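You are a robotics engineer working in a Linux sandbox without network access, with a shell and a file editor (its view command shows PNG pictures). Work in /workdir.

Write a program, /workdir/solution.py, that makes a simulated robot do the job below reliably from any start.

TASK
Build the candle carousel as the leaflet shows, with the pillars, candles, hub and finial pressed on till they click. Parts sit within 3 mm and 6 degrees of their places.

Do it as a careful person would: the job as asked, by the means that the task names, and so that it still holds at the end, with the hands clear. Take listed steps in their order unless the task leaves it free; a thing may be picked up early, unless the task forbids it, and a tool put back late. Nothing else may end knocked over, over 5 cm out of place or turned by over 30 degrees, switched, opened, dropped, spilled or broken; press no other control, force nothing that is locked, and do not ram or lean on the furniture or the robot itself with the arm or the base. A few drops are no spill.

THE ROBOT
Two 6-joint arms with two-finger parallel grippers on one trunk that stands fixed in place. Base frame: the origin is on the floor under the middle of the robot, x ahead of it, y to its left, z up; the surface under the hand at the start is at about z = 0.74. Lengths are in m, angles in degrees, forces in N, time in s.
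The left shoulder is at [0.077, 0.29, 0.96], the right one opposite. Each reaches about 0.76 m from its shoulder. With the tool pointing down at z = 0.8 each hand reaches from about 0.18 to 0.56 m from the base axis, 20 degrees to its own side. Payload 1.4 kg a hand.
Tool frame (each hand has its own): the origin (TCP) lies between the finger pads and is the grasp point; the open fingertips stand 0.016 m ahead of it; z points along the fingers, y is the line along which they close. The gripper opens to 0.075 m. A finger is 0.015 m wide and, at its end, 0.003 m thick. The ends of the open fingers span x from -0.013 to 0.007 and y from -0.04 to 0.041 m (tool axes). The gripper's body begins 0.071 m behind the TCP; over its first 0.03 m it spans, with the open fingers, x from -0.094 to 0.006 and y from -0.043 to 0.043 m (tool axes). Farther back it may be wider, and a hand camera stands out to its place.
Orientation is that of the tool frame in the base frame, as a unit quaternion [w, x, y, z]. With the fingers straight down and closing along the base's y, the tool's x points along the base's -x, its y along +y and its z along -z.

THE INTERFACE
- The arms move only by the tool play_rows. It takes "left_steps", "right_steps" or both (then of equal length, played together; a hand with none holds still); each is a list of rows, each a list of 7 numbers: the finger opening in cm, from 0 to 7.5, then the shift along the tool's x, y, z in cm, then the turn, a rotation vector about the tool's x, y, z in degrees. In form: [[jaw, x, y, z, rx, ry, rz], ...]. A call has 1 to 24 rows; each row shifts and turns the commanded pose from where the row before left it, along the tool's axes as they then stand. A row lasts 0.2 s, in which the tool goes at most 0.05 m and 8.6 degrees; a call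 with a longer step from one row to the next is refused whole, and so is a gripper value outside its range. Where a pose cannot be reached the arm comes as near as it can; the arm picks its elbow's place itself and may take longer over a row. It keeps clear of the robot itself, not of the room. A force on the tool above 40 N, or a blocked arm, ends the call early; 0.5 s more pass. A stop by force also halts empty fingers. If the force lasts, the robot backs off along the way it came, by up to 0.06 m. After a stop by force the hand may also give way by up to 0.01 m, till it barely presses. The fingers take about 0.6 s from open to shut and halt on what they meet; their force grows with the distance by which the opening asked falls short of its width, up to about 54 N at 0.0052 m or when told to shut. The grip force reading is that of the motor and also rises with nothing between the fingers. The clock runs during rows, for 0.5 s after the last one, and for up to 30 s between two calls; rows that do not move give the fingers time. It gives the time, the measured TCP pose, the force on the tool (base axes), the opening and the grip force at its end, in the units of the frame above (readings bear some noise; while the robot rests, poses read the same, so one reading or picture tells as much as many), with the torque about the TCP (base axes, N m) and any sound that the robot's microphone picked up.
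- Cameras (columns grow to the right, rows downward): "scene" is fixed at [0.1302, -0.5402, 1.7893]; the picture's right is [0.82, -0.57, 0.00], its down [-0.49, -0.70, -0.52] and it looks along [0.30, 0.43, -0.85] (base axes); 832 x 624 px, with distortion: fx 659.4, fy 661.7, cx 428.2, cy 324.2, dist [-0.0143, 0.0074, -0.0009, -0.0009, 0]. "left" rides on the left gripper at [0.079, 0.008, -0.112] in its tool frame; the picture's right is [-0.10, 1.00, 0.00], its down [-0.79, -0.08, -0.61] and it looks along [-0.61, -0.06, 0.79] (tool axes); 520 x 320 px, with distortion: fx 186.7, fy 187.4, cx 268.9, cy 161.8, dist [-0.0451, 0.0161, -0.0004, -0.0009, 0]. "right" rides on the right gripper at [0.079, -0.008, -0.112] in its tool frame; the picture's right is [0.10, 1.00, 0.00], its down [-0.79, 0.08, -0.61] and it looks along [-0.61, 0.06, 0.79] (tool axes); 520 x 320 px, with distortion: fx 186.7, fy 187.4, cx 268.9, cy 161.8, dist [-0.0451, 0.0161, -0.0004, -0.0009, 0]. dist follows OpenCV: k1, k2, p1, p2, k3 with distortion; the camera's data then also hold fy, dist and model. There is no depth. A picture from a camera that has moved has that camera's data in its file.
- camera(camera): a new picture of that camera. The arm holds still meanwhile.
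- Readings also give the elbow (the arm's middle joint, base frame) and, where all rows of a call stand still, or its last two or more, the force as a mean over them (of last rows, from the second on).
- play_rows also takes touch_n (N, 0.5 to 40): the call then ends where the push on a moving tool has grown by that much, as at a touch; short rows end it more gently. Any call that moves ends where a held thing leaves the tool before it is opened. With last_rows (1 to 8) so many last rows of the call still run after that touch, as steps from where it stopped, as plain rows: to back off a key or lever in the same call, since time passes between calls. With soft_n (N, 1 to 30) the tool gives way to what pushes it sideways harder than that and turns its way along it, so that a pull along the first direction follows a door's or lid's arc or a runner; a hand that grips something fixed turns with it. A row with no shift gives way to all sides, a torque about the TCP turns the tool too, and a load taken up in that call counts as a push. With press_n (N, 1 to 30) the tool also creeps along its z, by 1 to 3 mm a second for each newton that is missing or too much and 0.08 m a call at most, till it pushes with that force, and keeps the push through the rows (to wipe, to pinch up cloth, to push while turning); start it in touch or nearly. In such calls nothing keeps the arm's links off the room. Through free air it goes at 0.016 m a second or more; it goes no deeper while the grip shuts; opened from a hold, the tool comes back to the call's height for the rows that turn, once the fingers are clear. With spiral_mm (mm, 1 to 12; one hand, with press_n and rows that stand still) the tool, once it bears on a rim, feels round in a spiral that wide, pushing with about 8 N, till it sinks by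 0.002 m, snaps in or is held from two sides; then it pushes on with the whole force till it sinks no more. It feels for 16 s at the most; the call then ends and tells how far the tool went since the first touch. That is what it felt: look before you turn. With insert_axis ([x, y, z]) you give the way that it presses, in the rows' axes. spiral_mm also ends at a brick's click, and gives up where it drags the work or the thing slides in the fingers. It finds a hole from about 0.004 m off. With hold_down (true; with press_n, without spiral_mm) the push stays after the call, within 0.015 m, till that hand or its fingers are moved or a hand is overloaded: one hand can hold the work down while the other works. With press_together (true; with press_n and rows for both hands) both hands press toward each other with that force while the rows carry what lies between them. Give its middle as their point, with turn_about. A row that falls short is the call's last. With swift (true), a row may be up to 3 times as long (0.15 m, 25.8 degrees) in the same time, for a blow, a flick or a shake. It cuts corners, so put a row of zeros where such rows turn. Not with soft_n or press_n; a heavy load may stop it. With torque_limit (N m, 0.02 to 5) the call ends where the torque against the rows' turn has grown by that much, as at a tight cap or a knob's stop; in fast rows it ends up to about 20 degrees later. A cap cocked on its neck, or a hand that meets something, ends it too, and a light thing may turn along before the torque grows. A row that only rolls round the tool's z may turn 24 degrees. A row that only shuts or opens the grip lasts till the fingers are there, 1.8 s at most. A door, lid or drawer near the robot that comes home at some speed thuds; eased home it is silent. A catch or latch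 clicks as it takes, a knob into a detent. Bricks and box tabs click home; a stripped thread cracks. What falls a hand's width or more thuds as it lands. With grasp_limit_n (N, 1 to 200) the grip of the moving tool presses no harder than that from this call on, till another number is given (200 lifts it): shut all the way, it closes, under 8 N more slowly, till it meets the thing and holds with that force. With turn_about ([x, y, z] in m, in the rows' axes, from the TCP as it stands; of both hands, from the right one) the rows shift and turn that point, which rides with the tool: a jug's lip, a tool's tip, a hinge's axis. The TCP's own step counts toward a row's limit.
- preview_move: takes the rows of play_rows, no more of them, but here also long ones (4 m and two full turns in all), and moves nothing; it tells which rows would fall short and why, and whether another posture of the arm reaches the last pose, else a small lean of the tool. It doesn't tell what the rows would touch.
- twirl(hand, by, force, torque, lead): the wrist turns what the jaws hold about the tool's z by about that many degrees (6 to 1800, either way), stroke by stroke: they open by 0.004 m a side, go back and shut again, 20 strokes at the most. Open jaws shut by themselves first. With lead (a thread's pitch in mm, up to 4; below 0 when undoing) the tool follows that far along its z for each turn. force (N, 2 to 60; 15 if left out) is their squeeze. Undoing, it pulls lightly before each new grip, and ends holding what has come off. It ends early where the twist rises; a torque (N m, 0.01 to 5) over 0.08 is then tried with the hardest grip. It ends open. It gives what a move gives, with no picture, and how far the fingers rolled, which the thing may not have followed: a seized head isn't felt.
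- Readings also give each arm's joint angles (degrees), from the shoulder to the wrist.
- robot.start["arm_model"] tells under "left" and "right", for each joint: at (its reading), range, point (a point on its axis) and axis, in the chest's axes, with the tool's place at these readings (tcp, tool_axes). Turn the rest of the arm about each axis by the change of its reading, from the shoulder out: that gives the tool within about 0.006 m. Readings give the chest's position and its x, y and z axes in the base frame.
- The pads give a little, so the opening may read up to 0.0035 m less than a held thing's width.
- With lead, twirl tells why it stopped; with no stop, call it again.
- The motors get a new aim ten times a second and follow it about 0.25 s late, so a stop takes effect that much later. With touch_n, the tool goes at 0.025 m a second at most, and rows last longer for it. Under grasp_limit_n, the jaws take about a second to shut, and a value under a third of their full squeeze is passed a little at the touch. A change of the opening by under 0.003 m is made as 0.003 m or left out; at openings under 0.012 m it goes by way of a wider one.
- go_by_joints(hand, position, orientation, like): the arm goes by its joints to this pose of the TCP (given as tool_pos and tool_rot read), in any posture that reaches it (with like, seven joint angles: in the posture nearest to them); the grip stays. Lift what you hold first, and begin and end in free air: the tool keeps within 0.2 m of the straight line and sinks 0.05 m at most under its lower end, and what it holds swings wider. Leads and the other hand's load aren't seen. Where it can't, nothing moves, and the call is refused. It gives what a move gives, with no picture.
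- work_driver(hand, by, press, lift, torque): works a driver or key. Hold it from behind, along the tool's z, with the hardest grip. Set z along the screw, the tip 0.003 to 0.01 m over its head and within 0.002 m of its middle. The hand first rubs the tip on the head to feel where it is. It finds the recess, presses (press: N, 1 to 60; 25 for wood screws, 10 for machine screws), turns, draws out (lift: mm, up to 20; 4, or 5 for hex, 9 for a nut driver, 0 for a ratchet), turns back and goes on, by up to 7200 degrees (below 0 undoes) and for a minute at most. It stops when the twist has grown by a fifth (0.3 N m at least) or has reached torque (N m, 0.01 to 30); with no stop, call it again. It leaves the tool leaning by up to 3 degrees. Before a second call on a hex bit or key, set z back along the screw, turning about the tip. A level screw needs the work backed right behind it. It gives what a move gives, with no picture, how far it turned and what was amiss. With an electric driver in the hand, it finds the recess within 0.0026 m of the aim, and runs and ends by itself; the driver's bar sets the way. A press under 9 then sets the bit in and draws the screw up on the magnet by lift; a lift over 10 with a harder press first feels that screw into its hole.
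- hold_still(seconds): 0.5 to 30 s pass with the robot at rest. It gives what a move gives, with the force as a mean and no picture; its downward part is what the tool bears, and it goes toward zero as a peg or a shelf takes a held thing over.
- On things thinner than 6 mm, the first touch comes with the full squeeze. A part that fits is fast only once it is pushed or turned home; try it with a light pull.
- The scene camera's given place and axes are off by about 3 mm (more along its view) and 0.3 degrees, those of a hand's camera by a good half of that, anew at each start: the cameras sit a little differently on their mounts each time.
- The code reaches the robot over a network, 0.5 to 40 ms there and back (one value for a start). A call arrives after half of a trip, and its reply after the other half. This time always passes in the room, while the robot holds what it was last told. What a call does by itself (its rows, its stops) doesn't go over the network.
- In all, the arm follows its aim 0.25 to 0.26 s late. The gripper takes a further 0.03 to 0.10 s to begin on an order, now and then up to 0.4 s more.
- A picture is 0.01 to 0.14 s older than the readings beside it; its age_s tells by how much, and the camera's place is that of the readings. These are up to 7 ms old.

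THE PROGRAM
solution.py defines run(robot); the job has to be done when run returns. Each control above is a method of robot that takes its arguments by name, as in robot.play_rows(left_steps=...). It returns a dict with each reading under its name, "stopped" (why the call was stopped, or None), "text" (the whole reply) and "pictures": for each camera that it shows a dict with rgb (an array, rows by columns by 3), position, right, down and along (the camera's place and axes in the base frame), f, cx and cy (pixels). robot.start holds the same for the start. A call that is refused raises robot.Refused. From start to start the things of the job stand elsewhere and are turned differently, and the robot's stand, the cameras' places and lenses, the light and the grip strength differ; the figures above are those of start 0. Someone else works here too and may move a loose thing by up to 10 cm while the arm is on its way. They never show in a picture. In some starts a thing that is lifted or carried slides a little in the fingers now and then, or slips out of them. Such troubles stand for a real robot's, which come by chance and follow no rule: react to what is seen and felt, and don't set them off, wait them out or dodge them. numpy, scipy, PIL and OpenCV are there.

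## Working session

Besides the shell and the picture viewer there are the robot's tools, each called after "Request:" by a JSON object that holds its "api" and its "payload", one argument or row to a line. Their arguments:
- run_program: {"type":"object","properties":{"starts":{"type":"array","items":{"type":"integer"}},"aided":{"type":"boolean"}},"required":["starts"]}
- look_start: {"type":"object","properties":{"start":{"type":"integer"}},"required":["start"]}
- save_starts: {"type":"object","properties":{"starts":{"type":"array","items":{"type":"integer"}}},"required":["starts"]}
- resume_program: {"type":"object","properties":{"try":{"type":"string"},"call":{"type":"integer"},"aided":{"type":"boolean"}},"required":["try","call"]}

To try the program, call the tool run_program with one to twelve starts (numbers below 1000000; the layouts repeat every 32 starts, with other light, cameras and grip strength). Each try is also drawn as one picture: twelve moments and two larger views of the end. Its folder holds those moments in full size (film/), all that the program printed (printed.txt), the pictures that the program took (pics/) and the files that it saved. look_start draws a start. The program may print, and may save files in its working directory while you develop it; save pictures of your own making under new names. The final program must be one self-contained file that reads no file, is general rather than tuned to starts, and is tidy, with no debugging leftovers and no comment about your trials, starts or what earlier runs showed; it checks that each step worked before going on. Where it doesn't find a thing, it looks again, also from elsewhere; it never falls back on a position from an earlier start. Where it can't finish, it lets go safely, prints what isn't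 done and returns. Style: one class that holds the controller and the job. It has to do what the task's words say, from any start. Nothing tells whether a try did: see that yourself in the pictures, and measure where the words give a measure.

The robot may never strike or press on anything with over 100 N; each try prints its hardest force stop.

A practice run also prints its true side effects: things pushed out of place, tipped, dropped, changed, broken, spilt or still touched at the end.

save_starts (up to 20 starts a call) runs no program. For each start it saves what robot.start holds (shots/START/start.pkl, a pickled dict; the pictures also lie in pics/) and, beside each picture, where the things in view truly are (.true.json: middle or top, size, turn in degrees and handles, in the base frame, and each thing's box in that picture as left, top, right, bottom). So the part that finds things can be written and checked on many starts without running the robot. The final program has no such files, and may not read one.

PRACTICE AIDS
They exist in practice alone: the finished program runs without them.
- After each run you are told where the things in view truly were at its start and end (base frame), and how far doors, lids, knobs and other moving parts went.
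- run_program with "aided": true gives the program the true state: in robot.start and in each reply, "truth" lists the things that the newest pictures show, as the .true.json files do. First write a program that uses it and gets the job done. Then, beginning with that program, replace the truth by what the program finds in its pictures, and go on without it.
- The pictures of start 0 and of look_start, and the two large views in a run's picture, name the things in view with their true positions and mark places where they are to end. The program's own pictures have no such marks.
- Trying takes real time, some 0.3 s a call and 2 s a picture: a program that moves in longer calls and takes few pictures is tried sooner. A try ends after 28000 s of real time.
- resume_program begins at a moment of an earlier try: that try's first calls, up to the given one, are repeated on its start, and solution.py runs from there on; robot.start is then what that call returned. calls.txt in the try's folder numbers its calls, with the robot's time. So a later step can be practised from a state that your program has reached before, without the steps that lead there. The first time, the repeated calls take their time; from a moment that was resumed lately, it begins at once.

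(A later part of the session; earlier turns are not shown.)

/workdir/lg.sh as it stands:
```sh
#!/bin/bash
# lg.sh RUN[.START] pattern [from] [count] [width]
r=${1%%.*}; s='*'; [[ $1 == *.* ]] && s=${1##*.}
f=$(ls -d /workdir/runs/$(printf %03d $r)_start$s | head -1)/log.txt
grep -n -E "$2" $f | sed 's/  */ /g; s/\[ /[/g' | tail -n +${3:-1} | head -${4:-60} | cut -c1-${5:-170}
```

```bash
cd /workdir; ./lg.sh 70.222 '' 974 120 200 | tail -100; cat runs/070_start222/printed.txt | tail -20
```

```text
994:[2030] LOOK 323 left moved [-0. 0.5 -0.1 -0.1 -0.1 0.1] 0.25s 
995:[2030] SEARCH vane [445.5 -483.9 740. ] right
996:[2039] LOOK 324 right moved [-0.2 -0.4 -0.1 -0.1 0. 0. ] 0.16s 
997:[2039] SEARCH vane [423.4 285. 740. ] left
998:[2047] LOOK 325 left moved [-0.1 0.9 1. 0.1 -0.2 0.1] 0.31s 
999:
1000:[2047] CHECKPOINT c1406 call 1406 real 2109 robot 1298
1001:[2047] STEP vane
1002:[2047] LOOK 326 scene moved [0. -0. 0. 0. 0. 0.] 0.61s 
1003:[2047] SEARCH vane [495.9 397.5 740. ] left
1004:[2053] LOOK 327 left moved [-0.3 -0.9 -0. -0.2 0.1 -0.1] 0.22s 
1005:[2053] SEARCH vane [495. 366.6 740. ] left
1006:[2054] LOOK 328 left moved [-0. 0.8 -0.1 0.3 -0. 0.1] 0.14s 
1007:[2054] SEARCH vane [457. -74. 740.] right
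1008:[2066] LOOK 329 right moved [0.3 0.1 -0.3 -0. -0.2 -0.1] 0.41s tree 0.48/22 pill 0.52/127
1009:[2066] SEARCH vane [468.7 476.5 740. ] left
1010:[2078] LOOK 330 left moved [-0.1 0.3 0.1 -0. 0.1 0.1] 0.16s 
1011:[2078] SEARCH vane [478.5 355.6 740. ] left
1012:[2080] LOOK 331 left moved [-0.5 0.2 -0.2 0.1 0. 0. ] 0.25s 
1013:[2080] SEARCH vane [699.8 166.2 740. ] left
1014:[2086] LOOK 332 left moved [0.1 1.3 0.3 0.1 -0.2 0.2] 0.47s 
1015:[2086] SEARCH vane [424.9 506.8 740. ] left
1016:[2090] LOOK 333 left moved [0.6 -0.3 0.2 -0.1 -0.3 -0.2] 0.20s 
1017:[2090] SEARCH vane [551. 311.2 740. ] left
1018:[2094] LOOK 334 left moved [-0.3 0.7 -0.3 0.1 0.1 -0. ] 0.33s 
1019:[2094] SEARCH vane [630.3 -585.3 740. ] right
1020:[2104] LOOK 335 right moved [0.1 0. 0.1 0.2 0. -0.1] 0.16s 
1021:[2104] SEARCH vane [609.8 139.7 740. ] left
1022:[2112] LOOK 336 left moved [-0.3 1.4 0. 0.1 -0.2 0.1] 0.43s 
1023:
1024:[2112] CHECKPOINT c1435 call 1435 real 2144 robot 1326
1025:[2112] STEP vane
1026:[2112] LOOK 337 scene moved [-0. 0. -0. -0. -0. -0.] 0.48s 
1027:[2112] SEARCH vane [495.9 397.5 740. ] left
1028:[2118] LOOK 338 left moved [0. 0.8 0.4 -0. -0.1 0. ] 0.16s 
1029:[2118] SEARCH vane [502.1 402.7 740. ] left
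1030:[2119] LOOK 339 left moved [-0. -1.3 -0.5 -0. 0.2 -0.3] 0.26s 
1031:[2119] SEARCH vane [557.5 -589.6 740. ] right
1032:[2128] LOOK 340 right moved [-1. -0.8 -0.4 0.1 -0.1 -0.2] 0.22s 
1033:[2128] SEARCH vane [498.1 371.1 740. ] left
1034:[2135] LOOK 341 left moved [0.1 0.5 0.7 0. 0. 0. ] 0.25s 
1035:[2135] SEARCH vane [406.8 359. 740. ] left
1036:[2138] LOOK 342 left moved [-0.2 -0.2 0.4 -0.1 0.1 0.1] 0.11s 
1037:[2138] SEARCH vane [424.3 -354. 740. ] right
1038:[2145] LOOK 343 right moved [1. -0.8 -0.4 -0.1 -0.4 -0.3] 0.36s 
1039:[2145] SEARCH vane [482.5 202.2 740. ] left
1040:[2153] LOOK 344 left moved [-0.3 -0.3 0.4 0.1 -0.1 -0.1] 0.28s 
1041:[2153] SEARCH vane [421.9 395.7 740. ] left
1042:[2156] LOOK 345 left moved [0.4 -0.5 0.1 -0.1 -0.1 -0. ] 0.18s 
1043:[2156] SEARCH vane [637.6 -328.4 740. ] right
1044:[2163] LOOK 346 right moved [-0.6 0.4 0.4 0. -0.2 0.1] 0.31s pill 0.47/76
1045:[2163] SEARCH vane [674. -86. 740.] right
1046:[2167] LOOK 347 right moved [-0.3 -0.3 0.6 0. -0.1 -0.1] 0.73s fini 0.54/33
1047:[2167] DOUBT finial 0.54/33 0.38 1.00 [384.2 -35.6 748.1]
1048:
1049:[2167] CHECKPOINT c1462 call 1462 real 2176 robot 1350
1050:[2167] STEP vane
1051:[2167] LOOK 348 scene moved [0. -0. 0. 0. 0. 0.] 0.40s 
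1052:[2167] SEARCH vane [495.9 397.5 740. ] left
1053:[2179] LOOK 349 left moved [-0. 0.6 0.3 0. 0.1 -0. ] 0.14s 
1054:[2179] SEARCH vane [477.2 408.6 740. ] left
1055:[2181] LOOK 350 left moved [-0.2 -0.3 -0. -0.1 0. 0. ] 0.20s 
1056:[2181] SEARCH vane [569.6 178.8 740. ] left
1057:[2187] LOOK 351 left moved [-0.4 1. -0.3 0. -0.1 0.2] 0.41s 
1058:[2187] SEARCH vane [457.1 389.6 740. ] left
1059:[2191] LOOK 352 left moved [0.1 -1.2 -0.2 -0.2 -0.1 -0.2] 0.29s 
1060:[2191] SEARCH vane [500.5 382.8 740. ] left
1061:[2193] LOOK 353 left moved [0.1 1.5 0.7 0.1 -0. 0.1] 0.30s 
1062:[2193] SEARCH vane [431.2 538.5 740. ] left
1063:[2196] LOOK 354 left moved [0.5 -0.7 -0.1 0. 0. -0.2] 0.20s 
1064:[2196] SEARCH vane [505.4 385.4 740. ] left
1065:[2198] LOOK 355 left moved [0.2 0.6 0.4 -0. -0. -0. ] 0.27s 
1066:[2198] SEARCH vane [458.3 394.4 740. ] left
1067:[2200] LOOK 356 left moved [-0.1 0.6 -0.4 0.1 0. -0. ] 0.26s 
1068:[2200] SEARCH vane [611.3 -39.6 740. ] right
1069:[2210] LOOK 357 right moved [0.2 -1.3 0.7 -0. -0.2 -0.2] 0.58s 
1070:[2210] SEARCH vane [642.5 -256.6 740. ] right
1071:[2216] LOOK 358 right moved [-0.6 0.1 -0. -0.1 -0.1 -0.1] 0.43s vane 0.55/90
1072:
1073:[2216] CHECKPOINT c1487 call 1487 real 2205 robot 1372
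1074:[2216] STEP vane
1075:[2216] LOOK 359 scene moved [-0. -0. -0. 0. -0. 0.] 0.63s 
1076:[2216] SEARCH vane [495.9 397.5 740. ] left
1077:[2226] LOOK 360 left moved [0.1 0.5 0.4 0. 0.1 0. ] 0.24s 
1078:[2226] SEARCH vane [486.5 406.4 740. ] left
1079:[2227] LOOK 361 left moved [0.3 0.3 0.2 0.1 -0.1 0.1] 0.20s 
1080:[2227] SEARCH vane [578.1 -555.2 740. ] right
1081:[2234] LOOK 362 right moved [0. 0. -0. 0. 0. -0.] 0.17s 
1082:[2234] SEARCH vane [426.3 489.7 740. ] left
1083:[2242] LOOK 363 left moved [0.1 0.6 -0.2 0.2 -0. -0. ] 0.14s 
1084:[2242] SEARCH vane [580.4 369.7 740. ] left
1085:[2244] LOOK 364 left moved [-0.1 0.3 0. -0.1 -0. 0.1] 0.20s 
1086:[2244] SEARCH vane [586.8 402.9 740. ] left
1087:[2246] LOOK 365 left moved [-0. -0. 0.2 -0.1 -0.1 -0. ] 0.24s 
1088:[2246] SEARCH vane [487.5 365. 740. ] left
1089:[2249] LOOK 366 left moved [0.1 0.6 -0.1 0.2 -0.2 0. ] 0.22s 
1090:[2249] SEARCH vane [544.7 265.7 740. ] left
1091:[2252] LOOK 367 left moved [-0.5 -0.2 0.3 -0.1 0.2 0. ] 0.25s 
1092:[2252] SEARCH vane [713.6 -463.4 740. ] right
1093:[2260] LOOK 368 right moved [0.1 -0.2 -0. 0.2 0.2 -0.4] 0.16s 
Not done: 1 x vane not built in, 1 x finial not built in
real 2387s robot 2582s clicks 7
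```

```bash
cd /workdir; export OMP_NUM_THREADS=1; python3 show.py 70.222 2 1 218 220 221 222; cat src/h_plan.py
```

```text
    # ------------------------------------------------------------ choosing grips and places

    def rate(self, arm, tools, jaw, solids, place=None, own=(), ease=0, rise=HOVER):
        """The cost of each tool pose (for a part at some place), come to from above or behind; infinite if impossible.

        Setbacks narrow the margins, and so does `ease`, for a pose that was rated before and has only changed a little.
        """
        ease += min(self.setbacks, 4) / 6
        least_slack, least_room = max(2 - 2 * ease, -0.5) * DEG, (0.5 - 1.5 * ease) * MM
        rise += place.depth + ROD_OVER_PEGS * (place in self.seats["yoke"]) if place else 0
        fussiness = (place.depth > 0) + place.clicks if place else 0
        costs, flat = np.full(tools.shape[:-2], np.inf), tools.reshape(-1, 4, 4)
        lowest = (flat[:, 2, :3] @ HAND_BALLS[:, :3].T + flat[:, 2, 3:] - HAND_BALLS[:, 3]).min(1)
        chosen = np.flatnonzero((lowest > TABLE_Z) & (joints_for(arm, flat)[1] > -4 * DEG))
        if len(chosen):
            both = np.stack([flat[chosen], backed(flat[chosen]), raised(flat[chosen], rise)])
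            slack = joints_for(arm, reading_for(arm, both))[1].min(0)
            chosen, both, slack = chosen[slack > least_slack], both[:, slack > least_slack], slack[slack > least_slack]
        if len(chosen):
            q, balls = joints_for(arm, both)[0], hand_balls(jaw)
            centres, radii = body_balls(arm, q[0], balls)
            room, roofed = clearance(centres, radii, solids + list(own), 0.5), np.zeros(len(chosen))
            for postures in q[1:]:
                clear = room > least_room
                room[clear] = np.minimum(room[clear], clearance(*body_balls(arm, postures[clear], balls), solids, 0.5))
            for shutting in (jaw - JAW_PLAY / 2, jaw - JAW_PLAY) if jaw >= JAW_PLAY else ():
                clear = room > least_room
                fingers = body_balls(arm, q[0, clear], finger_pair(shutting))
                room[clear] = np.minimum(room[clear], clearance(*fingers, solids, 0.5))
            for back in (10 * MM, 22 * MM):
                clear = room > least_room
                withdrawn = centres[clear] - back * both[0, clear, None, :3, 2]
                room[clear] = np.minimum(room[clear], clearance(withdrawn, radii, solids + list(own), 0.5))
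            roofed[room > least_room] = clearance(centres[room > least_room] + 0.11 * Z, radii, solids) < 0
            wrist = np.abs(q[0, :, 4] - math.pi / 2) / (70 * DEG)
            cost = 2 * np.exp(-slack / (6 * DEG)) + 3 * np.exp(-room / (3 * MM)) + 2 * wrist ** 4 + 2 * roofed
            cost += fussiness * np.maximum(softness(arm, q[0]) / MM - 6, 0) / 3.5
            for failure in self.failures:
                apart = (both[0] - failure)[:, :3]
                close = np.linalg.norm(apart[..., 3], axis=1) < 15 * MM
                cost += 3 * (close & (np.linalg.norm(apart, axis=(1, 2)) < 0.35))
            costs.reshape(-1)[chosen] = np.where(room > least_room, cost, np.inf)
        return costs

    def station(self, part, place, penalty=0.0, turn=0.0, wanted=None, solids=None):
        """Rate the wanted grips (by arm) on a part at a place, with the rotor turned so far."""
        holds = np.array([grip.hold for grip in GRIPS[part.kind]])
        wanted = np.ones((len(self.arms), len(holds)), bool) if wanted is None else wanted
        wanted = wanted & [place.host is None or not grip.askew for grip in GRIPS[part.kind]]
        T, solids = self.turning(turn) @ place.T, solids or self.solids(part, turn=turn)
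        tools = (T @ spin(KEYED.get(part.kind, ALL_ROUND)))[:, None] @ holds
        costs = np.full((len(self.arms), *tools.shape[:2]), np.inf)
        for arm, cost, chosen in zip(self.arms, costs, wanted):
            cost[:, chosen] = self.rate(arm, tools[:, chosen], JAWS[part.kind], solids, place, [(part.shape, T)])
        return Station(place, turn, penalty, costs.min(1), tools[costs.argmin(1), np.arange(len(holds))])

    def grip_cost(self, part, T, solids):
        """The cost of the best grip on a part in this pose among these solids."""
        return (self.station(part, Place(None, T), solids=solids).costs + grip_table(part.kind)[0]).min()

    def spot(self, part):
        """The place at which a part is now."""
        return Place(part.parent, part.local)

    def vacant(self, kind):
        return [seat for seat in self.seats.get(kind, []) if all(thing.seat is not seat for thing in self.things)]

    def goals(self, kind):
        """The seats that may be filled next, with penalties and the turns of the rotor that come first."""
        seats = self.vacant(kind)
        if not any(thing.kind == POKED.get(kind) for thing in self.rotor()):
            furthest = max(seat.T[0, 3] for seat in seats)
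            return [(seat, 30 * (furthest - seat.T[0, 3]) * (kind not in POKED), 0.0) for seat in seats]
        goals = []
        for yaw in ALL_ROUND if kind != "finial" else ALL_ROUND[:4] - 15 * DEG:
            turn, seat = min(((wrap(yaw - yaw_of(seat.at)), seat) for seat in seats), key=lambda pair: abs(pair[0]))
            pokes = math.ceil(abs(turn) / POKE - 0.01)
            goals.append((seat, 1.2 * pokes, turn * (pokes > 0)))
        return goals

    def stops(self, part, count):
        """Places, with penalties, where a part can be set down to be gripped anew."""
        stops = [(place, REGRIP + (7 if part.kind == "vane" else 1)) for place in self.sockets(part.kind, part)
                 if (part.kind != "pillar" or (part.kind, round(place.at[0, 3], 2)) in self.homes)
                 and self.gaps(part, raised(place.T, place.depth + 5 * MM)).min() > 2 * MM]
        rng, edge = np.random.default_rng(0), self.table[0, 0]
        stands = TOPPLING if overturned(part) else STANDS[part.kind]
        for x, y, yaw in rng.uniform((edge + 0.03, -0.45, -math.pi), (0.62, 0.55, math.pi), (12 * count, 3)):
            *angles, penalty = stands[rng.integers(len(stands))]
            T = lying = pose((x, y, 0), about(Z, yaw)) @ resting(part.kind, *angles)
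            if stands is TOPPLING and angles[1] > 45:
                lying = pose((x, y, 0), about(Z, yaw)) @ pose(-80 * MM * X) @ resting("vane", -30, 8)
            if (len(stops) < count and apply(lying, part.shape.edge_points)[:, 0].min() > edge + 0.02
                    and self.gaps(part, lying).min() > 20 * MM):
                risky = part.kind == "vane" and self.straying(lying, 2.5) > 0
                stops.append((Place(None, T), REGRIP + penalty + 2 * risky))
        return stops

    def drops(self, load, count):
        """Places close above the table, with penalties, where a load can be let go however it sits in the hand."""
        balls, places, edge = hand_balls(JAWS[load.kind]), [], self.table[0, 0]
        for x, y, *angles in self.rng.uniform((edge + 0.1, -0.4, -2, -0.3), (0.58, 0.5, 2, 1.1), (count, 4)):
            tool = pose((x, y, 0), hand_axes(*angles))
            underside = apply(tool @ load.local, load.shape.edge_points)[:, 2].min()
            lowest = min(underside, (apply(tool, balls[:, :3])[:, 2] - balls[:, 3]).min() - 3 * MM)
            T = raised(tool @ load.local, TABLE_Z - lowest)
            if self.gaps(load, T).min() > 30 * MM:
                places.append((Place(None, T), 200 * (underside - lowest)))
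        return places

    def cheapest(self, part, start, stations, remaining):
        """The best move of a part to one of the stations, given what remains to be done from each."""
        best, (extra, after) = Move(), grip_table(part.kind)
        for station, rest in zip(stations, remaining):
            costs = start.costs + extra + station.costs[:, after] + rest
            a, k = np.unravel_index(costs.argmin(), costs.shape)
            best = min(best, Move(costs[a, k], part, self.arms[a], GRIPS[part.kind][k], inv(part.T) @ start.tools[a, k],
                                  station.place, station.turn))
        return best

    def plan(self, part, count, goals):
        """The first move of the cheapest way to bring a part to a goal, by way of at most two of so many stops."""
        start, (extra, after) = self.station(part, self.spot(part)), grip_table(part.kind)
        if np.isinf(start.costs).all():
            return Move()
        wanted = np.array([np.isin(np.arange(len(after)), after if count else after[np.isfinite(costs)])
                           for costs in start.costs])
        goals = [self.station(part, *goal, wanted) for goal in goals]
        stops, onward = [self.station(part, *stop) for stop in self.stops(part, count)] if count else [], []
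        seating = np.min([goal.costs[:, after] + goal.penalty for goal in goals], 0)
        for _ in range(2):
            onward = [(stop.costs + extra + seating).min() + stop.penalty for stop in stops]
            seating = np.min([seating] + [stop.costs[:, after] + cost for stop, cost in zip(stops, onward)], 0)
        return self.cheapest(part, start, goals + stops, [goal.penalty for goal in goals] + onward)

    def choose(self, parts, goals):
        """The next move for one of some like parts; stops are only thought of when the direct ways are poor.

        Vanes in the tray come first, as they are gripped in a way that needs room over the hub.
        """
        move = Move()
        for count, enough in ((0, 2.5), (40, 6.5), (200, 12)):
            for k, part in enumerate(sorted(parts, key=lambda part: part.parent is None)):
                if move.cost > enough * (2 if count and k else 1):
                    plan = self.plan(part, count, goals)
                    plan.cost -= 3 * (part.kind == "vane" and part.parent is not None and not count)
                    move = min(move, plan)
        return move

    def destination(self, arm, wish):
        """The place, and the tool's pose there, for the load as it is held: the one wished for, its like or a stop."""
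        part, solids = arm.load, self.solids(arm.load)
        spins = spin(KEYED.get(part.kind, np.arange(72) * 5 * DEG)) @ inv(part.local)
        square = part.kind != "vane" or abs(part.local[1, 1]) > math.cos(10 * DEG) and not (wish and wish.host is None)
        likes = self.vacant(part.kind) if wish in self.seats[part.kind] else [wish] * (wish is not None)
        for places in (lambda: [(like, 3 * (like is not wish)) for like in likes], lambda: self.stops(part, 40),
                       lambda: self.stops(part, 200), lambda: self.drops(part, 200)):
            best = Move()
            for place, penalty in places():
                if square and arm.sure or place.host is None:
                    costs = self.rate(arm, place.T @ spins, arm.opening + JAW_PLAY, solids, place, ease=1, rise=27 * MM)
                    best = min(best, Move(costs.min() + penalty, hold=place.T @ spins[costs.argmin()], place=place))
            if best.cost < np.inf:
                return best.place, best.hold
        raise Trouble(f"there is no place for the {part.kind}")

    def removal(self, part, obstacles, blocked=None):
        """The best move that sets a part down where more obstacles leave it free, and far from a part it has blocked."""
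        stops = [self.station(part, *stop, solids=self.solids(part) + obstacles) for stop in self.stops(part, 60)
                 if blocked is None or np.linalg.norm(gap(blocked.T, stop[0].T)[:2]) > NEAR]
        return self.cheapest(part, self.station(part, self.spot(part)), stops,
                             [stop.penalty + (stop.costs + grip_table(part.kind)[0]).min() for stop in stops])

    def clearing(self, last_chance):
        """A move that takes a part away from where the finished carousel would keep the hands from it."""
        base = self.first("base")
        fixtures = [(TRUNK, pose())] + [(thing.shape, thing.T) for thing in self.things if thing.kind not in SEATS]
        later = fixtures + [(OUTLINE, base.T)]
        for part in self.loose():
            if (part.kind in ("vane", "finial") and np.linalg.norm(part.T[:3, 3] - base.T[:3, 3]) < 0.3
                    and self.grip_cost(part, part.T, later) >= self.grip_cost(part, part.T, fixtures) + 2):
                move = self.removal(part, later)
                if not move.part and (last_chance or part.kind == "vane"):
                    move = self.plan_pinch(part, later)
                if move.part:
                    return move
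        return None

    def blockers(self, part):
        """The fewest loose parts without which a part could be gripped well."""
        near = [other for other in self.loose() if other.kind in SEATS and other is not part
                and np.linalg.norm(gap(part.T, other.T)[:2]) < NEAR]
        holds = np.array([grip.hold for grip in GRIPS[part.kind] if not grip.askew])
        tools = ((part.T @ spin(KEYED.get(part.kind, ALL_ROUND)))[:, None] @ holds).reshape(-1, 4, 4)
        options, jaw = [(np.inf, [])], JAWS[part.kind]
        for arm in self.arms if near else ():
            costs = self.rate(arm, tools, jaw, self.solids(part, *near), own=[(part.shape, part.T)])
            able, costs = tools[costs < 4], costs[costs < 4]
            hindered = [self.rate(arm, able, jaw, [(other.shape, other.T)]) > costs + 1 for other in near]
            options += [(cost + 2 * row.sum(), list(itertools.compress(near, row)))
                        for cost, row in zip(costs, np.transpose(hindered))]
        return min(options, key=lambda option: option[0])[1]

    def unblocking(self, part):
        """A move that takes away one of the loose parts which keep the hands from this one."""
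        moves = (self.removal(other, [(OUTLINE, self.first("base").T)], part) for other in self.blockers(part))
        return next((move for move in moves if move.part), None)

    def stroke(self, waypoints, rise=HOVER):
        """The cost, arm and tool pose with which a shut gripper's tip best follows these (point, solids) pairs."""
        options = []
        for arm in self.arms:
            costs, tools = 1 + TOUCHES[:, 2, 2], [pose(point) @ TOUCHES for point, _ in waypoints]
            for poses, (_, solids) in zip(tools, waypoints):
                able = np.isfinite(costs)
                costs[able] += self.rate(arm, poses[able], 0, solids, rise=rise) / len(waypoints)
            options.append(Move(costs.min(), arm=arm, hold=tools[0][costs.argmin()]))
        return min(options)

    def poke_point(self, thing, angle):
        """Where the fingertip is at this angle from a built-in tree or vane."""
        (radius, height, _, _), seat = POKES[thing.kind], thing.seat
        return apply(seat.host.T, polar(radius, math.atan2(seat.at[1, 3], seat.at[0, 3]) + angle, height))

    def plan_poke(self, kind, turn):
        """The best way to turn the rotor so far by pushing one of its trees or vanes along."""
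        lead, best = math.copysign(POKES[kind][2], turn), Move()
        for thing in self.rotor():
            if thing.kind == kind:
                best = min(best, replace(self.stroke([(self.poke_point(thing, angle - lead), self.solids(turn=angle))
                                                      for angle in np.linspace(0, turn + 0.3 * lead, 4)]), part=thing))
        return best

    def sweep(self, vane):
        """Places on the table, with x toward the nearest arm, along which a rake swings a vane's bar toward it."""
        tip = apply(vane.T, 105 * MM * X) * (1, 1, 0)
        toward = min((arm.foot - tip for arm in self.arms), key=np.linalg.norm)
        heading = math.atan2(toward[1], toward[0])
        turn = wrap(yaw_of(vane.T) + math.pi - heading)
        angles = heading + np.copysign(np.linspace(abs(turn) + 25 * DEG, 35 * DEG, 24), turn)
        return pose([tip + polar(80 * MM, angle, TABLE_Z + 7 * MM) for angle in angles], about(Z, heading))

    def remote(self, vane):
        """Whether a vane has come to rest too far away for a good pinch."""
        return (vane.parent is None and vane not in self.restless and self.straying(vane.T, 0)
                and min(self.pinches(vane), default=Move()).cost > 6)

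    def pinches(self, part, moving=False, poised=None):
        """The best few ways to set open jaws astride a part on the table, with nothing else between them.

        If an arm is poised over the part, only ways for which its hand hardly has to turn.
        """
        handles = np.array(HANDLES[part.kind][:1 if moving or overturned(part) else None])
        solids, points, moves = self.solids(part), handles[:, :3] * MM, []
        ways = PINCHES[:, np.linalg.norm(AXES - poised.hand.T[:3, :3], axis=(1, 2)) < 0.7] if poised else PINCHES
        for count, aside in enumerate((0,) if moving else (0, 5, -5, 0, 6, -6, 0, 4, -4, 0, 0)):
            leaning = rot(self.rng.normal(0, 4 * DEG, 3) * (count > 2))
            tools = pose(apply(part.T, points), leaning)[:, None, None] @ ways @ pose(aside * MM * Y)
            along, edgewise = (tools[..., :3, 1] @ axis for axis in (long_axis(part.kind, part.T), part.T[:3, 2]))
            awry = handles[:, 3, None, None] * along ** 2 + abs(aside) / 10
            awry[:, 1] += 1.5 + 8 * edgewise[:, 1] ** 2 * (part.kind == "vane") * (handles[:, :1] < 40)
            awry += 8 * overturned(part) * (1 - tools[..., :3, 2] @ part.T[:3, 0])
            for arm in [poised] if poised else self.arms:
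                costs = self.rate(arm, tools, JAW_PLAY, solids) / 2 + awry + tools[..., 2, 1] ** 2
                able = np.argsort(costs, None)[:min(np.isfinite(costs).sum(), 1500)]
                for jaw in (WIDE,) if moving else (WIDE, 0.045, 0.026):
                    totals = costs.flat[able] + 15 * (WIDE - jaw) + self.rate(
                        arm, tools.reshape(-1, 4, 4)[able], jaw, solids, own=[(part.shape, part.T)]) / 2
                    for k in np.argsort(totals)[:min(np.isfinite(totals).sum(), 4)]:
                        index = np.unravel_index(able[k], costs.shape)
                        grip = pinch(part, tools[index], points[index[0]], jaw)
                        moves.append(Move(totals[k], part, arm, grip, grip.hold))
            if moves and min(moves).cost < 5:
                break
        return sorted(moves)[:12]

    def plan_pinch(self, part, bystanders, moves=None):
        """The best way to take a part, however the jaws get it, to where it can be gripped among the bystanders."""
        moves, best = moves or (self.pinches(part) if part.parent is None else []), Move()
        stops = [stop for stop in self.stops(part, 60) if stop[0].host is None] if moves else []
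        onward = np.array([penalty + min(self.grip_cost(part, place.T, bystanders), 20) for place, penalty in stops])
        onward += self.rng.random(len(stops))
        for move in moves if stops else ():
            poses = np.array([place.T for place, _ in stops])[:, None] @ spin(KEYED.get(part.kind, ALL_ROUND))
            tools = poses @ move.grip.becomes.hold
            costs = onward + self.rate(move.arm, tools, JAWS[part.kind], self.solids(part), ease=1).min(1)
            best = min(best, replace(move, cost=move.cost + costs.min(), place=stops[costs.argmin()][0]))
        return best
```

View /workdir/v/m.png

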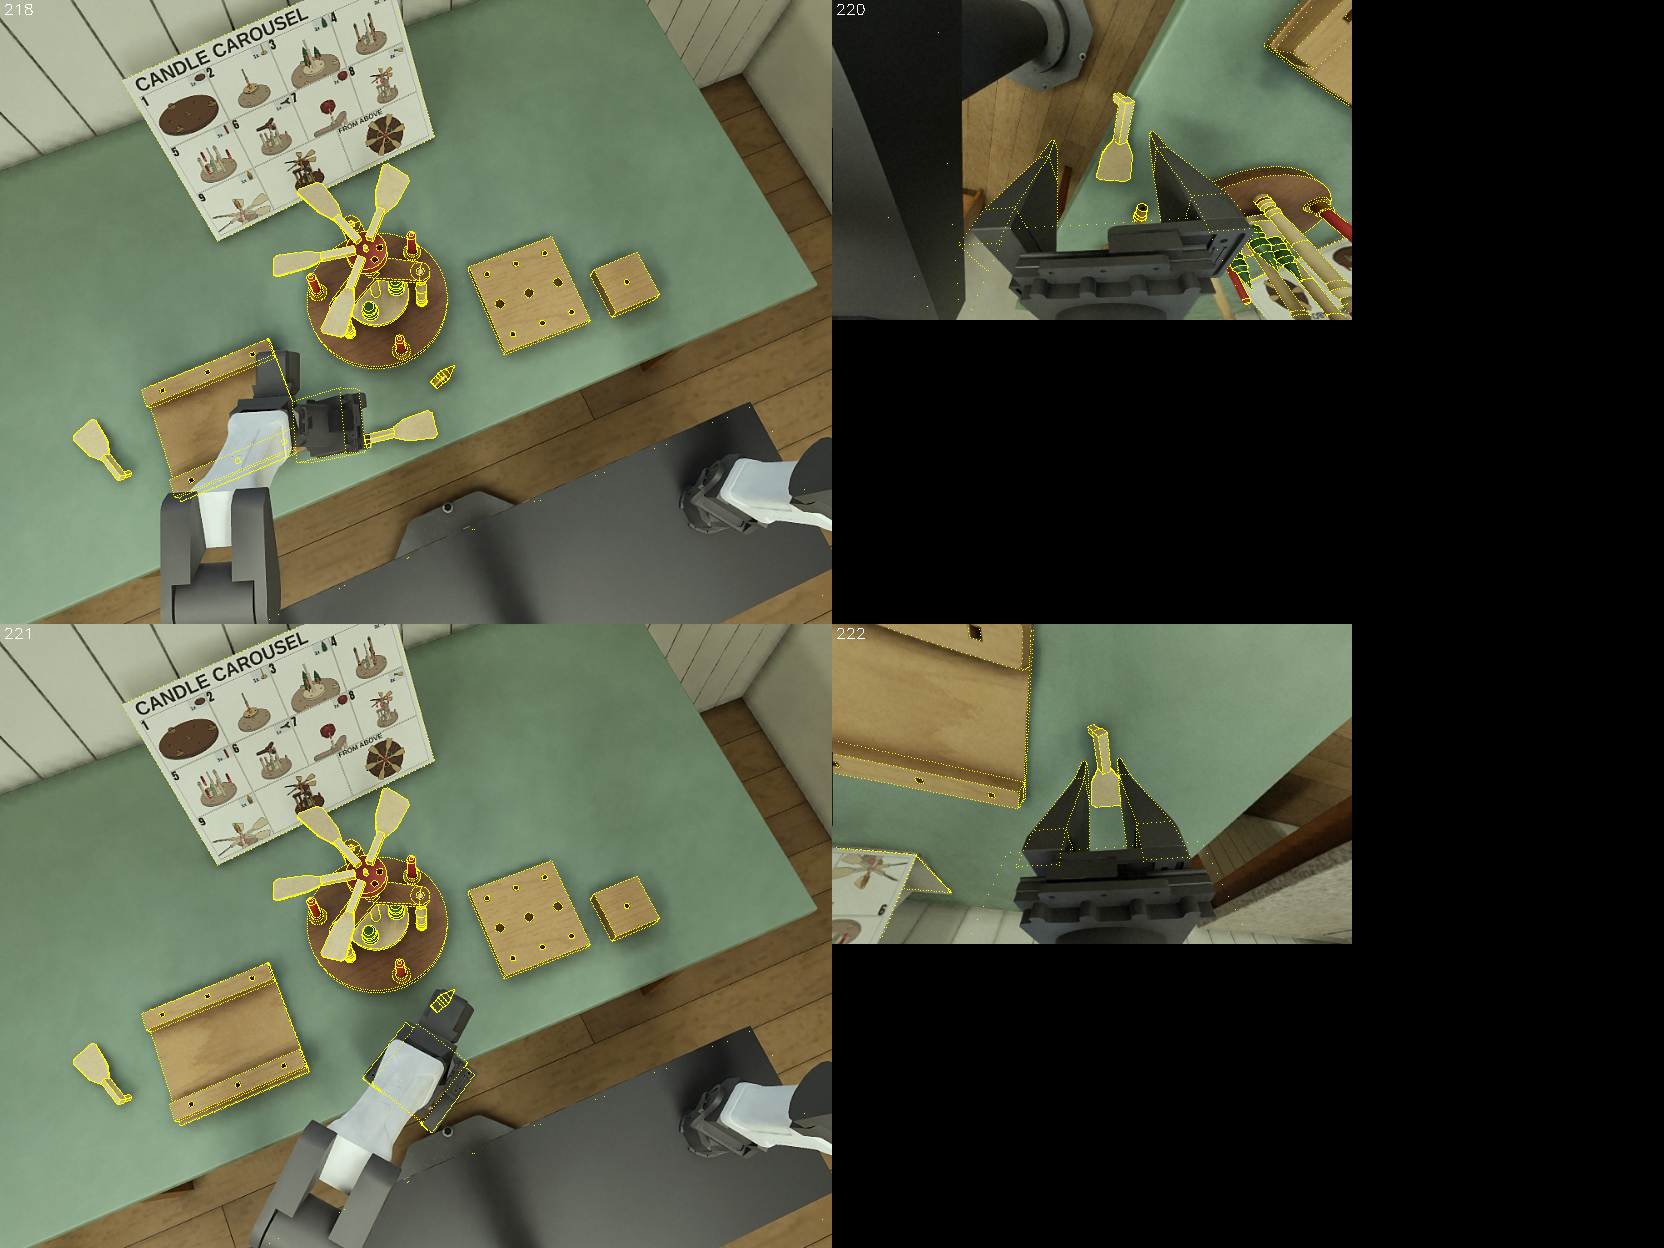

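```bash
cd /workdir; grep -n "def crept" -A12 src/*.py; cat src/e2_grips.py
```

```text
src/e2_grips.py:90:def crept(T, angles):
src/e2_grips.py-91-    """The poses of a vane on the table that has crept round, as it may, about a point just beyond its blade."""
src/e2_grips.py-92-    pivot = apply(T, 128 * MM * X)
src/e2_grips.py-93-    return pose(pivot) @ spin(angles) @ pose(-pivot) @ T
src/e2_grips.py-94-
src/e2_grips.py-95-
src/e2_grips.py-96-def overturned(part):
src/e2_grips.py-97-    return part.kind == "vane" and part.T[2, 2] < -0.3
src/e2_grips.py-98-
src/e2_grips.py-99-
src/e2_grips.py-100-def backed(tools, distance=HOVER):
src/e2_grips.py-101-    return tools @ pose(-distance * Z)
src/e2_grips.py-102-
from e_body import *
# ---------------------------------------------------------------- ways to hold the parts, and their places

PITCHES = np.arange(-130, 131, 10) * DEG
WIDE, EMPTY, JAW_PLAY, PAD_GIVE = 75 * MM, 3 * MM, 14 * MM, 1.3 * MM
BAR, SQUARE, EDGEWISE = 8.3 * MM, 10.3 * MM, 14.3 * MM     # jaws on a vane's bar: least, most by its faces, most at all
HOVER, GENTLE = 40 * MM, 10
ROD_TOP, ROD_OVER_PEGS, YOKE_TOP = 197 * MM * Z, 45 * MM, 157 * MM
KEYED = {kind: SYMMETRY[kind] for kind in ("vane", "yoke")}     # the other parts fit however they are spun


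@dataclass(eq=False)
class Grip:
    """The tool's pose in the part's frame, the point between the pads, the part's width there, and a penalty.

    Jaws that shut a little askew on a part turn it, so that the grip becomes another. More askew they hold a
    bar by its edges, which only serves to move it about on the table. A pinch has an opening but no known width.
    """
    hold: np.ndarray
    point: np.ndarray
    width: float
    cost: float
    askew: bool = False
    becomes: "Grip" = None
    opening: float = None


def grips_at(point, width, depth, cost=0.0, heading=0.0, roll=0.0):
    """Grips at all pitches on a point (mm) that lies `depth` ahead of the TCP."""
    point = np.array(point) * MM
    holds = pose(point, about(X, roll) @ hand_axes(heading, PITCHES)) @ pose((2 * MM, 0, -depth * MM))
    return [Grip(hold, point, width * MM, cost, roll != 0) for hold in holds]


def vane_grips():
    grips = []
    for heading in (0, math.pi):
        for x, depth, cost in ((8, 9, 0), (8, 12, 0.3), (24, 9, 0.3), (24, 12, 0.6), (34, 13, 1.5)):
            square = grips_at((x, 0, 5.4), 9.8, depth, cost, heading)[6:21]
            grips += square
            for side in (-1, 1) if depth > 9 else ():
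                rolling = grips_at((x, 0, 5.4), 9.8, depth, cost + 0.8, heading, side * 15 * DEG)[6:21]
                grips += [replace(grip, becomes=other) for grip, other in zip(rolling, square)]
                grips += grips_at((x, 0, 5.4), 13.8, depth, cost + 0.8, heading, side * 30 * DEG)[6:21]
    return grips


def yoke_grips():
    grips = [grip for heading in ALL_ROUND[:8] for grip in grips_at((0, 0, 19), 27.4, 9, 0, heading)]
    grips += [grip for turn in (-90, 90) for grip in grips_at((0, 45, 7), 29.6, 11, 0.8, turn * DEG)]
    return grips + [grip for heading in ALL_ROUND for grip in grips_at((0, 73, 6), 28, 12, 3, heading)[7:20]]


GRIPS = {
    "turntable": (grips_at((0, 0, 100), 14.2, 3) + grips_at((0, 0, 123), 16.2, 3, 0.1)
                  + grips_at((0, 0, 165), 7.4, 3, 0.6)),
    "tree": grips_at((0, 0, 24), 24, 7) + grips_at((0, 0, 37), 22, 7, 0.3) + grips_at((0, 0, 22), 24, 11.5, 0.6),
    "pillar": (grips_at((0, 0, 85), 15.8, 3) + grips_at((0, 0, 110), 16.5, 3, 0.3) + grips_at((0, 0, 78), 16.4, 12, 1)
               + grips_at((0, 0, 132), 17.8, 3, 3)[13:21]),
    "candle": grips_at((0, 0, 45), 13.8, 3) + grips_at((0, 0, 57), 13.8, 6, 0.3) + grips_at((0, 0, 45), 13.8, 13, 1),
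    "yoke": yoke_grips(),
    "hub": grips_at((0, 0, 20), 56, 7),
    "vane": vane_grips(),
    "finial": (grips_at((0, 0, 21), 18.6, 7) + grips_at((0, 0, 21), 18.6, 10.5, 0.2)
               + grips_at((0, 0, 20), 18.6, 13, 0.8)),
}
JAWS = {kind: min(max(grip.width for grip in grips if not grip.askew) + JAW_PLAY, WIDE)
        for kind, grips in GRIPS.items()}


@functools.cache
def grip_table(kind):
    """For each grip on a kind of part: its penalty, and the index of the grip that it becomes."""
    index = {grip: k for k, grip in enumerate(GRIPS[kind])}
    return np.array([grip.cost for grip in index]), np.array([index[grip.becomes or grip] for grip in index])


def long_axis(kind, T):
    return T[:3, 0 if kind == "vane" else 2]


def pinch(part, tool, point, opening):
    """The grip of a tool astride a point of a part. Shutting, the jaws turn a lying part square to themselves."""
    across, hold = np.cross(Z, long_axis(part.kind, part.T)), inv(part.T) @ tool
    turn = wrap(math.atan2(tool[1, 1], tool[0, 1]) - math.atan2(across[1], across[0]), math.pi)
    turned = pose(apply(part.T, point)) @ spin(turn * (across @ across > 0.5)) @ pose(R=part.T[:3, :3]) @ pose(-point)
    return Grip(hold, point, None, 0, True, Grip(inv(turned) @ tool, point, None, 0), opening)


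def crept(T, angles):
    """The poses of a vane on the table that has crept round, as it may, about a point just beyond its blade."""
    pivot = apply(T, 128 * MM * X)
    return pose(pivot) @ spin(angles) @ pose(-pivot) @ T


def overturned(part):
    return part.kind == "vane" and part.T[2, 2] < -0.3


def backed(tools, distance=HOVER):
    return tools @ pose(-distance * Z)


@dataclass(eq=False)
class Place:
    """A pose for a part on a host (or on the table), reached `depth` below its first touch and with some force."""
    host: Frame
    at: np.ndarray
    depth: float = 0
    force: float = 1

    @property
    def clicks(self):
        return self.force > 6

    @property
    def forces(self):
        """With which a part is pressed here, one after the other."""
        return self.force + 4 * np.arange(4 if self.clicks else int(self.force > 0))

    @property
    def T(self):
        return self.at if self.host is None else self.host.T @ self.at

    def height(self, part):
        return (inv(self.T) @ part.T)[2, 3]


def spots(places, z):
    return [pose(np.array([*place, z]) * MM) for place in places]


# In the leaflet's order: what bears each kind of part, where, how deep it goes in, and how hard it is pushed.
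SEATS = {"turntable": ("base", spots([(0, 0)], 4.3), 20 * MM, 2),
         "tree": ("turntable", list(spin(THIRDS) @ spots(TREE_SPOTS[:1], 24.2)), 8.3 * MM, 1),
         "pillar": ("base", spots(PILLAR_SPOTS, 6.6), 8.8 * MM, 13),
         "candle": ("base", spots(CUP_SPOTS, 19), 12 * MM, 16),
         "yoke": ("base", spots([(0, 0)], 147.3), 9.8 * MM, 0),
         "hub": ("turntable", spots([(0, 0)], 186.5), 11.8 * MM, 15),
         "vane": ("hub", list(spin(SIXTHS) @ spots([(18.9, 0)], 29.2)), 12 * MM, 2.5),
         "finial": ("hub", spots([(0, 0)], 29.2), 11.5 * MM, 14)}
SUNK, PROUD = 4.5 * MM, 2.2 * MM     # how deep a part is surely in its hole, and how high surely not home
# In pressings that a part which has clicked is taken to have had; pillars come loose soonest.
TRUST = {"pillar": 0.1, "candle": 4.5, "hub": 3.5, "finial": 3.5}
POKED = {"tree": "tree", "vane": "vane", "finial": "vane"}     # by what the rotor is turned for each kind of part
# In the host's frame: the radius and height at which a fingertip pokes, and its lead at the start and at the touch.
POKES = {"tree": (38 * MM, 37 * MM, 55 * DEG, 28 * DEG), "vane": (50 * MM, 27 * MM, 28 * DEG, 11 * DEG)}
# Points at which the parts can be pinched, in mm, and how much it matters there that the jaws come square.
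HANDLES = {"vane": [(22, 0, 5.4, 4), (7, 0, 5.4, 14), (66, 0, 5.4, 10)], "hub": [(0, 0, 20, 4)],
           "yoke": [(*polar(73, a + 90 * DEG, 5), 4) for a in THIRDS], "turntable": [(0, 0, 100, 4), (0, 0, 170, 4)],
           "tree": [(0, 0, 15, 8), (0, 0, 30, 4), (0, 0, 37, 6)], "pillar": [(0, 0, z, 4) for z in (25, 75, 125)],
           "candle": [(0, 0, 20, 4), (0, 0, 50, 4)], "finial": [(0, 0, 7, 12), (0, 0, 20, 5)]}
# The room that the finished carousel takes up.
OUTLINE = make_shape(lathe([(0, 115), (92, 106), (92, 88), (172, 88), (172, 28), (214, 28), (214, 130), (240, 130)],
                           DARK), [], 20)
SOCKET_DEPTHS = {"pillar": 8.5 * MM, "tree": 8.6 * MM, "candle": 13 * MM, "turntable": 23 * MM, "vane": 12 * MM}
# Roll and pitch in which a part can be set down on the table, with a penalty.
STANDS = {"turntable": [(0, 25, 3)], "tree": [(0, 97.5, 1)], "pillar": [(0, 90, 3)], "candle": [(0, 0, 1), (0, 90, 3)],
          "yoke": [(0, 0, 0)], "hub": [(0, 0, 0)], "vane": 3 * [(-30, 8, 0)] + [(-10, 5, 2)],
          "finial": [(0, 0, 1), (0, 85, 1)]}
# Stood on its blade, an overturned vane topples right side up; else it may at least be laid down another way round.
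TOPPLING = [(-15, 62, 0), (-15, 72, 0.5), (-15, 82, 1), (150, 3, 3)]

# Poses of a pillar that serves as a rake, with its foot at the origin and leaning toward x.
RAKES = pose(R=about(Z, np.array([[-20], [0], [20]]) * DEG) @ about(Y, np.array([20, 32, 44]) * DEG)).reshape(-1, 4, 4)

TIPS = {"vane": -12 * MM * Z}
SEARCH = [polar(1.1 * MM * math.sqrt(k), 2.4 * k) for k in (0, 0, *range(2, 18))]
IN_HAND = np.array([1 * MM, 0.4 * MM, 1 * MM, 1 * DEG, 2.5 * DEG, 1 * DEG])
SLIDE = np.array([9 * MM, 0, 9 * MM, 0, 20 * DEG, 0])
GUIDED = spread(0.2, 0.1, 0.1, 3)      # the turntable's play under the yoke
FIRM = spread(0.2, 0.15, 0.1, 0.3)
PLAY = {"base": spread(0.7, 0, 0, 0.4), "turntable": spread(0.2, 1.5, 0.1, 3), "tree": spread(0.3, 1.5, 0.1, 1),
        "yoke": spread(0.5, 0.3, 0.3, 0.4), "vane": spread(0.3, 1.5, 0.2, 2), "candle": spread(0.2, 0.5, 0.1, 1),
        "finial": spread(0.2, 1, 0.1, 1)} | dict.fromkeys(("tray", "rack", "block"), spread(2, 0, 0, 1.5))

# Tool poses in which the shut fingertips' lowest point, or a point just within the pads' lower rim, lies at the origin.
AXES = (hand_axes(ALL_ROUND[:, None, None], PITCHES[9:22, None])
        @ about(Z, np.arange(-3, 4) * 30 * DEG)).reshape(-1, 3, 3)
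FLAT_AXES = (hand_axes(np.arange(72)[:, None, None] * 5 * DEG, np.array([[80], [85], [90]]) * DEG)
             @ about(Z, np.array([-105, -90, -75, 75, 90, 105]) * DEG)).reshape(-1, 3, 3)
TIP_BALLS = finger_pair(0)[finger_pair(0)[:, 2] > 14 * MM, :3]
TOUCHES = np.array([pose(2 * MM * Z - min(TIP_BALLS @ R.T, key=lambda centre: centre[2]), R)
                    for R in (*AXES, *FLAT_AXES)])
UPWARD = unit(AXES[:, 2] * (1, 0, 1))
PINCHES = np.array([pose(np.zeros(3), AXES) @ pose(((1.3, 0, -16) + UPWARD * (5 - depth, 0, -depth)) * MM)
                    for depth in (7, 3.5)])
```

```bash
cd /workdir; for d in runs/064_* runs/070_*; do echo "$d $(grep -c 'MOVE vane' $d/log.txt) moves, $(grep -c CATCH $d/log.txt) catches, $(grep -c TROUBLE $d/log.txt) troubles, $(tail -1 $d/printed.txt)"; done; grep -h CATCH runs/06*/log.txt runs/070*/log.txt | sed 's/.*rate \([-0-9.]*\).*/\1/' | sort -n | uniq -c | tr '\n' ';'
```

```text
runs/064_start201 12 moves, 1 catches, 5 troubles, real 1815s robot 1545s clicks 8
runs/064_start207 7 moves, 0 catches, 0 troubles, real 1730s robot 1441s clicks 8
runs/064_start208 11 moves, 0 catches, 13 troubles, real 1826s robot 1418s clicks 7
runs/064_start209 14 moves, 0 catches, 4 troubles, real 1860s robot 1501s clicks 8
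runs/064_start213 1 moves, 1 catches, 3 troubles, real 1227s robot 1034s clicks 0
runs/064_start217 10 moves, 2 catches, 4 troubles, real 1829s robot 1447s clicks 8
runs/064_start224 8 moves, 1 catches, 1 troubles, real 1921s robot 1693s clicks 8
runs/064_start225 10 moves, 1 catches, 7 troubles, real 1962s robot 1521s clicks 8
runs/064_start226 7 moves, 0 catches, 3 troubles, real 1657s robot 1325s clicks 8
runs/064_start227 13 moves, 1 catches, 3 troubles, real 2139s robot 1760s clicks 8
runs/070_start211 10 moves, 2 catches, 4 troubles, real 1831s robot 1631s clicks 8
runs/070_start212 12 moves, 0 catches, 9 troubles, real 2204s robot 1931s clicks 5
runs/070_start214 7 moves, 1 catches, 1 troubles, real 1217s robot 1103s clicks 8
runs/070_start216 10 moves, 0 catches, 4 troubles, real 1636s robot 1450s clicks 8
runs/070_start218 7 moves, 1 catches, 1 troubles, real 1432s robot 1244s clicks 8
runs/070_start220 7 moves, 1 catches, 19 troubles, real 1712s robot 1445s clicks 8
runs/070_start221 6 moves, 0 catches, 0 troubles, real 1261s robot 1108s clicks 8
runs/070_start222 16 moves, 5 catches, 6 troubles, real 2387s robot 2582s clicks 7
runs/070_start223 6 moves, 0 catches, 0 troubles, real 1157s robot 1062s clicks 8
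runs/070_start309 8 moves, 4 catches, 6 troubles, real 2284s robot 2317s clicks 5
      1 1.4;      1 1.6;      2 2.0;     18 2.1;     18 2.2;      1 2.3;      1 2.4;      1 2.5;
```

```bash
cd /workdir; for s in 211 214 216 218 220; do echo "== $s"; ./lg.sh 70.$s 'TROUBLE|heard: (pop|thud)|CATCH|THROUGH|REPRESS|RAKE|SLID ' 0 200 170; done
```

```text
== 211
29:[0] CATCH [690.5 273. 753.6] rate 2.2 cost 2.8 due 18.7 left [0.6 0. -0.8] [0.6 0.7 0.5]
60:[48] CATCH [455.6 506. 751.9] rate 2.3 cost 1.5 due 63.8 left [-0. 0.5 -0.9] [-0.1 0.9 0.5]
69:[68] TROUBLE the jaws missed the vane
394:[657] play r 2 at [550. -2.1 919.9] w 26.9 heard: pop
403:[661] REPRESS pillar [629.5 -11.4 746.9] 6 1 1 -0.2
404:[661] THROUGH 1.2 0 ('right', array([0.6, 0.3, -0.8]), array([0.7, 0.4, 0.6]))
412:[683] REPRESS pillar [514.4 -63.2 746.9] 6 1 1 -0.2
413:[683] THROUGH 0.8 0 ('right', array([0.3, 0.2, -0.9]), array([-0.8, -0.5, -0.3]))
421:[708] REPRESS pillar [527.4 62.9 746.9] 6 1 1 0.0
422:[708] THROUGH 0.8 0 ('left', array([0.3, -0.2, -0.9]), array([0.8, -0.5, 0.3]))
617:[1106] TROUBLE the vane lies otherwise than expected
678:[1240] play l 1 at [531.3 34.9 985. ] w 9.0 heard: pop, pop
679:[1241] play l 1 at [526.8 36.5 977.2] w 9.0 heard: pop
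690:[1246] REPRESS pillar [630.6 -11.7 746.8] 10 4 1 -0.1
691:[1246] THROUGH 3.7 -60 ('right', array([0.2, 0.9, -0.3]), array([-1. , 0.3, 0. ]))
700:[1274] REPRESS pillar [514.4 -63.2 747.3] 10 4 1 -0.1
701:[1274] THROUGH 1.3 0 ('right', array([0.8, 0.5, -0.3]), array([0.3, 0.2, 0.9]))
710:[1297] REPRESS pillar [527.4 62.8 747. ] 10 4 1 -0.0
711:[1297] THROUGH 1.7 0 ('left', array([0.5, -0.8, -0.3]), array([-0.2, 0.3, -0.9]))
725:[1332] TROUBLE the vane lies otherwise than expected
803:[1521] TROUBLE something keeps the jaws from the finial
835:[1582] REPRESS finial [557.9 -4.5 960.9] 11 4 1 1.3
== 214
28:[0] CATCH [577.4 122.7 752.1] rate 2.1 cost 0.9 due 20.8 left [0.7 0.2 -0.7] [0.3 0.8 0.5]
476:[862] TROUBLE no clear way for the right arm
== 216
258:[475] TROUBLE something keeps the jaws from the candle
449:[845] TROUBLE out of the left arm's reach
455:[847] TROUBLE out of the left arm's reach
647:[1295] play l 1 at [512.7 18.2 974.5] w 9.0 heard: pop, pop
665:[1316] TROUBLE the finial lies otherwise than expected
== 218
32:[0] CATCH [493. 679.4 751.9] rate 2.1 cost 0.5 due 19.7 left [-0.5 0.5 -0.7] [-0.1 -0.9 -0.5]
45:[30] TROUBLE there is no place for the vane
410:[753] play r 1 at [540.2 98.9 917.8] w 26.7 heard: pop, pop
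661:[1201] REPRESS finial [543.8 102.6 963.6] 9 2 1 4.2
== 220
322:[569] TROUBLE the yoke slipped out
542:[951] CATCH [438.8 385.9 753. ] rate 2.0 cost 0.3 due 971.3 left [0.1 0.5 -0.9] [0.1 0.9 0.5]
550:[979] TROUBLE the jaws missed the vane
611:[1065] TROUBLE out of the right arm's reach
618:[1065] TROUBLE out of the right arm's reach
625:[1065] TROUBLE out of the right arm's reach
632:[1065] TROUBLE out of the right arm's reach
639:[1065] TROUBLE out of the right arm's reach
646:[1065] TROUBLE out of the right arm's reach
653:[1065] TROUBLE out of the right arm's reach
677:[1143] TROUBLE the right arm has met something
686:[1170] TROUBLE the right arm falls short
692:[1192] TROUBLE the right arm has met something
699:[1216] TROUBLE the right arm has met something
713:[1262] TROUBLE no clear way for the right arm
719:[1282] TROUBLE the right arm has met something
726:[1295] TROUBLE the right arm has met something
735:[1306] TROUBLE the right arm falls short
744:[1316] TROUBLE the right arm falls short
753:[1330] TROUBLE the right arm falls short
789:[1397] REPRESS finial [438.7 -1.1 959.2] 7 0 1 -0.4
797:[1424] play l 1 {'firm': True} at [432.1 3.6 988.2] w 31.5 heard: pop, pop
```

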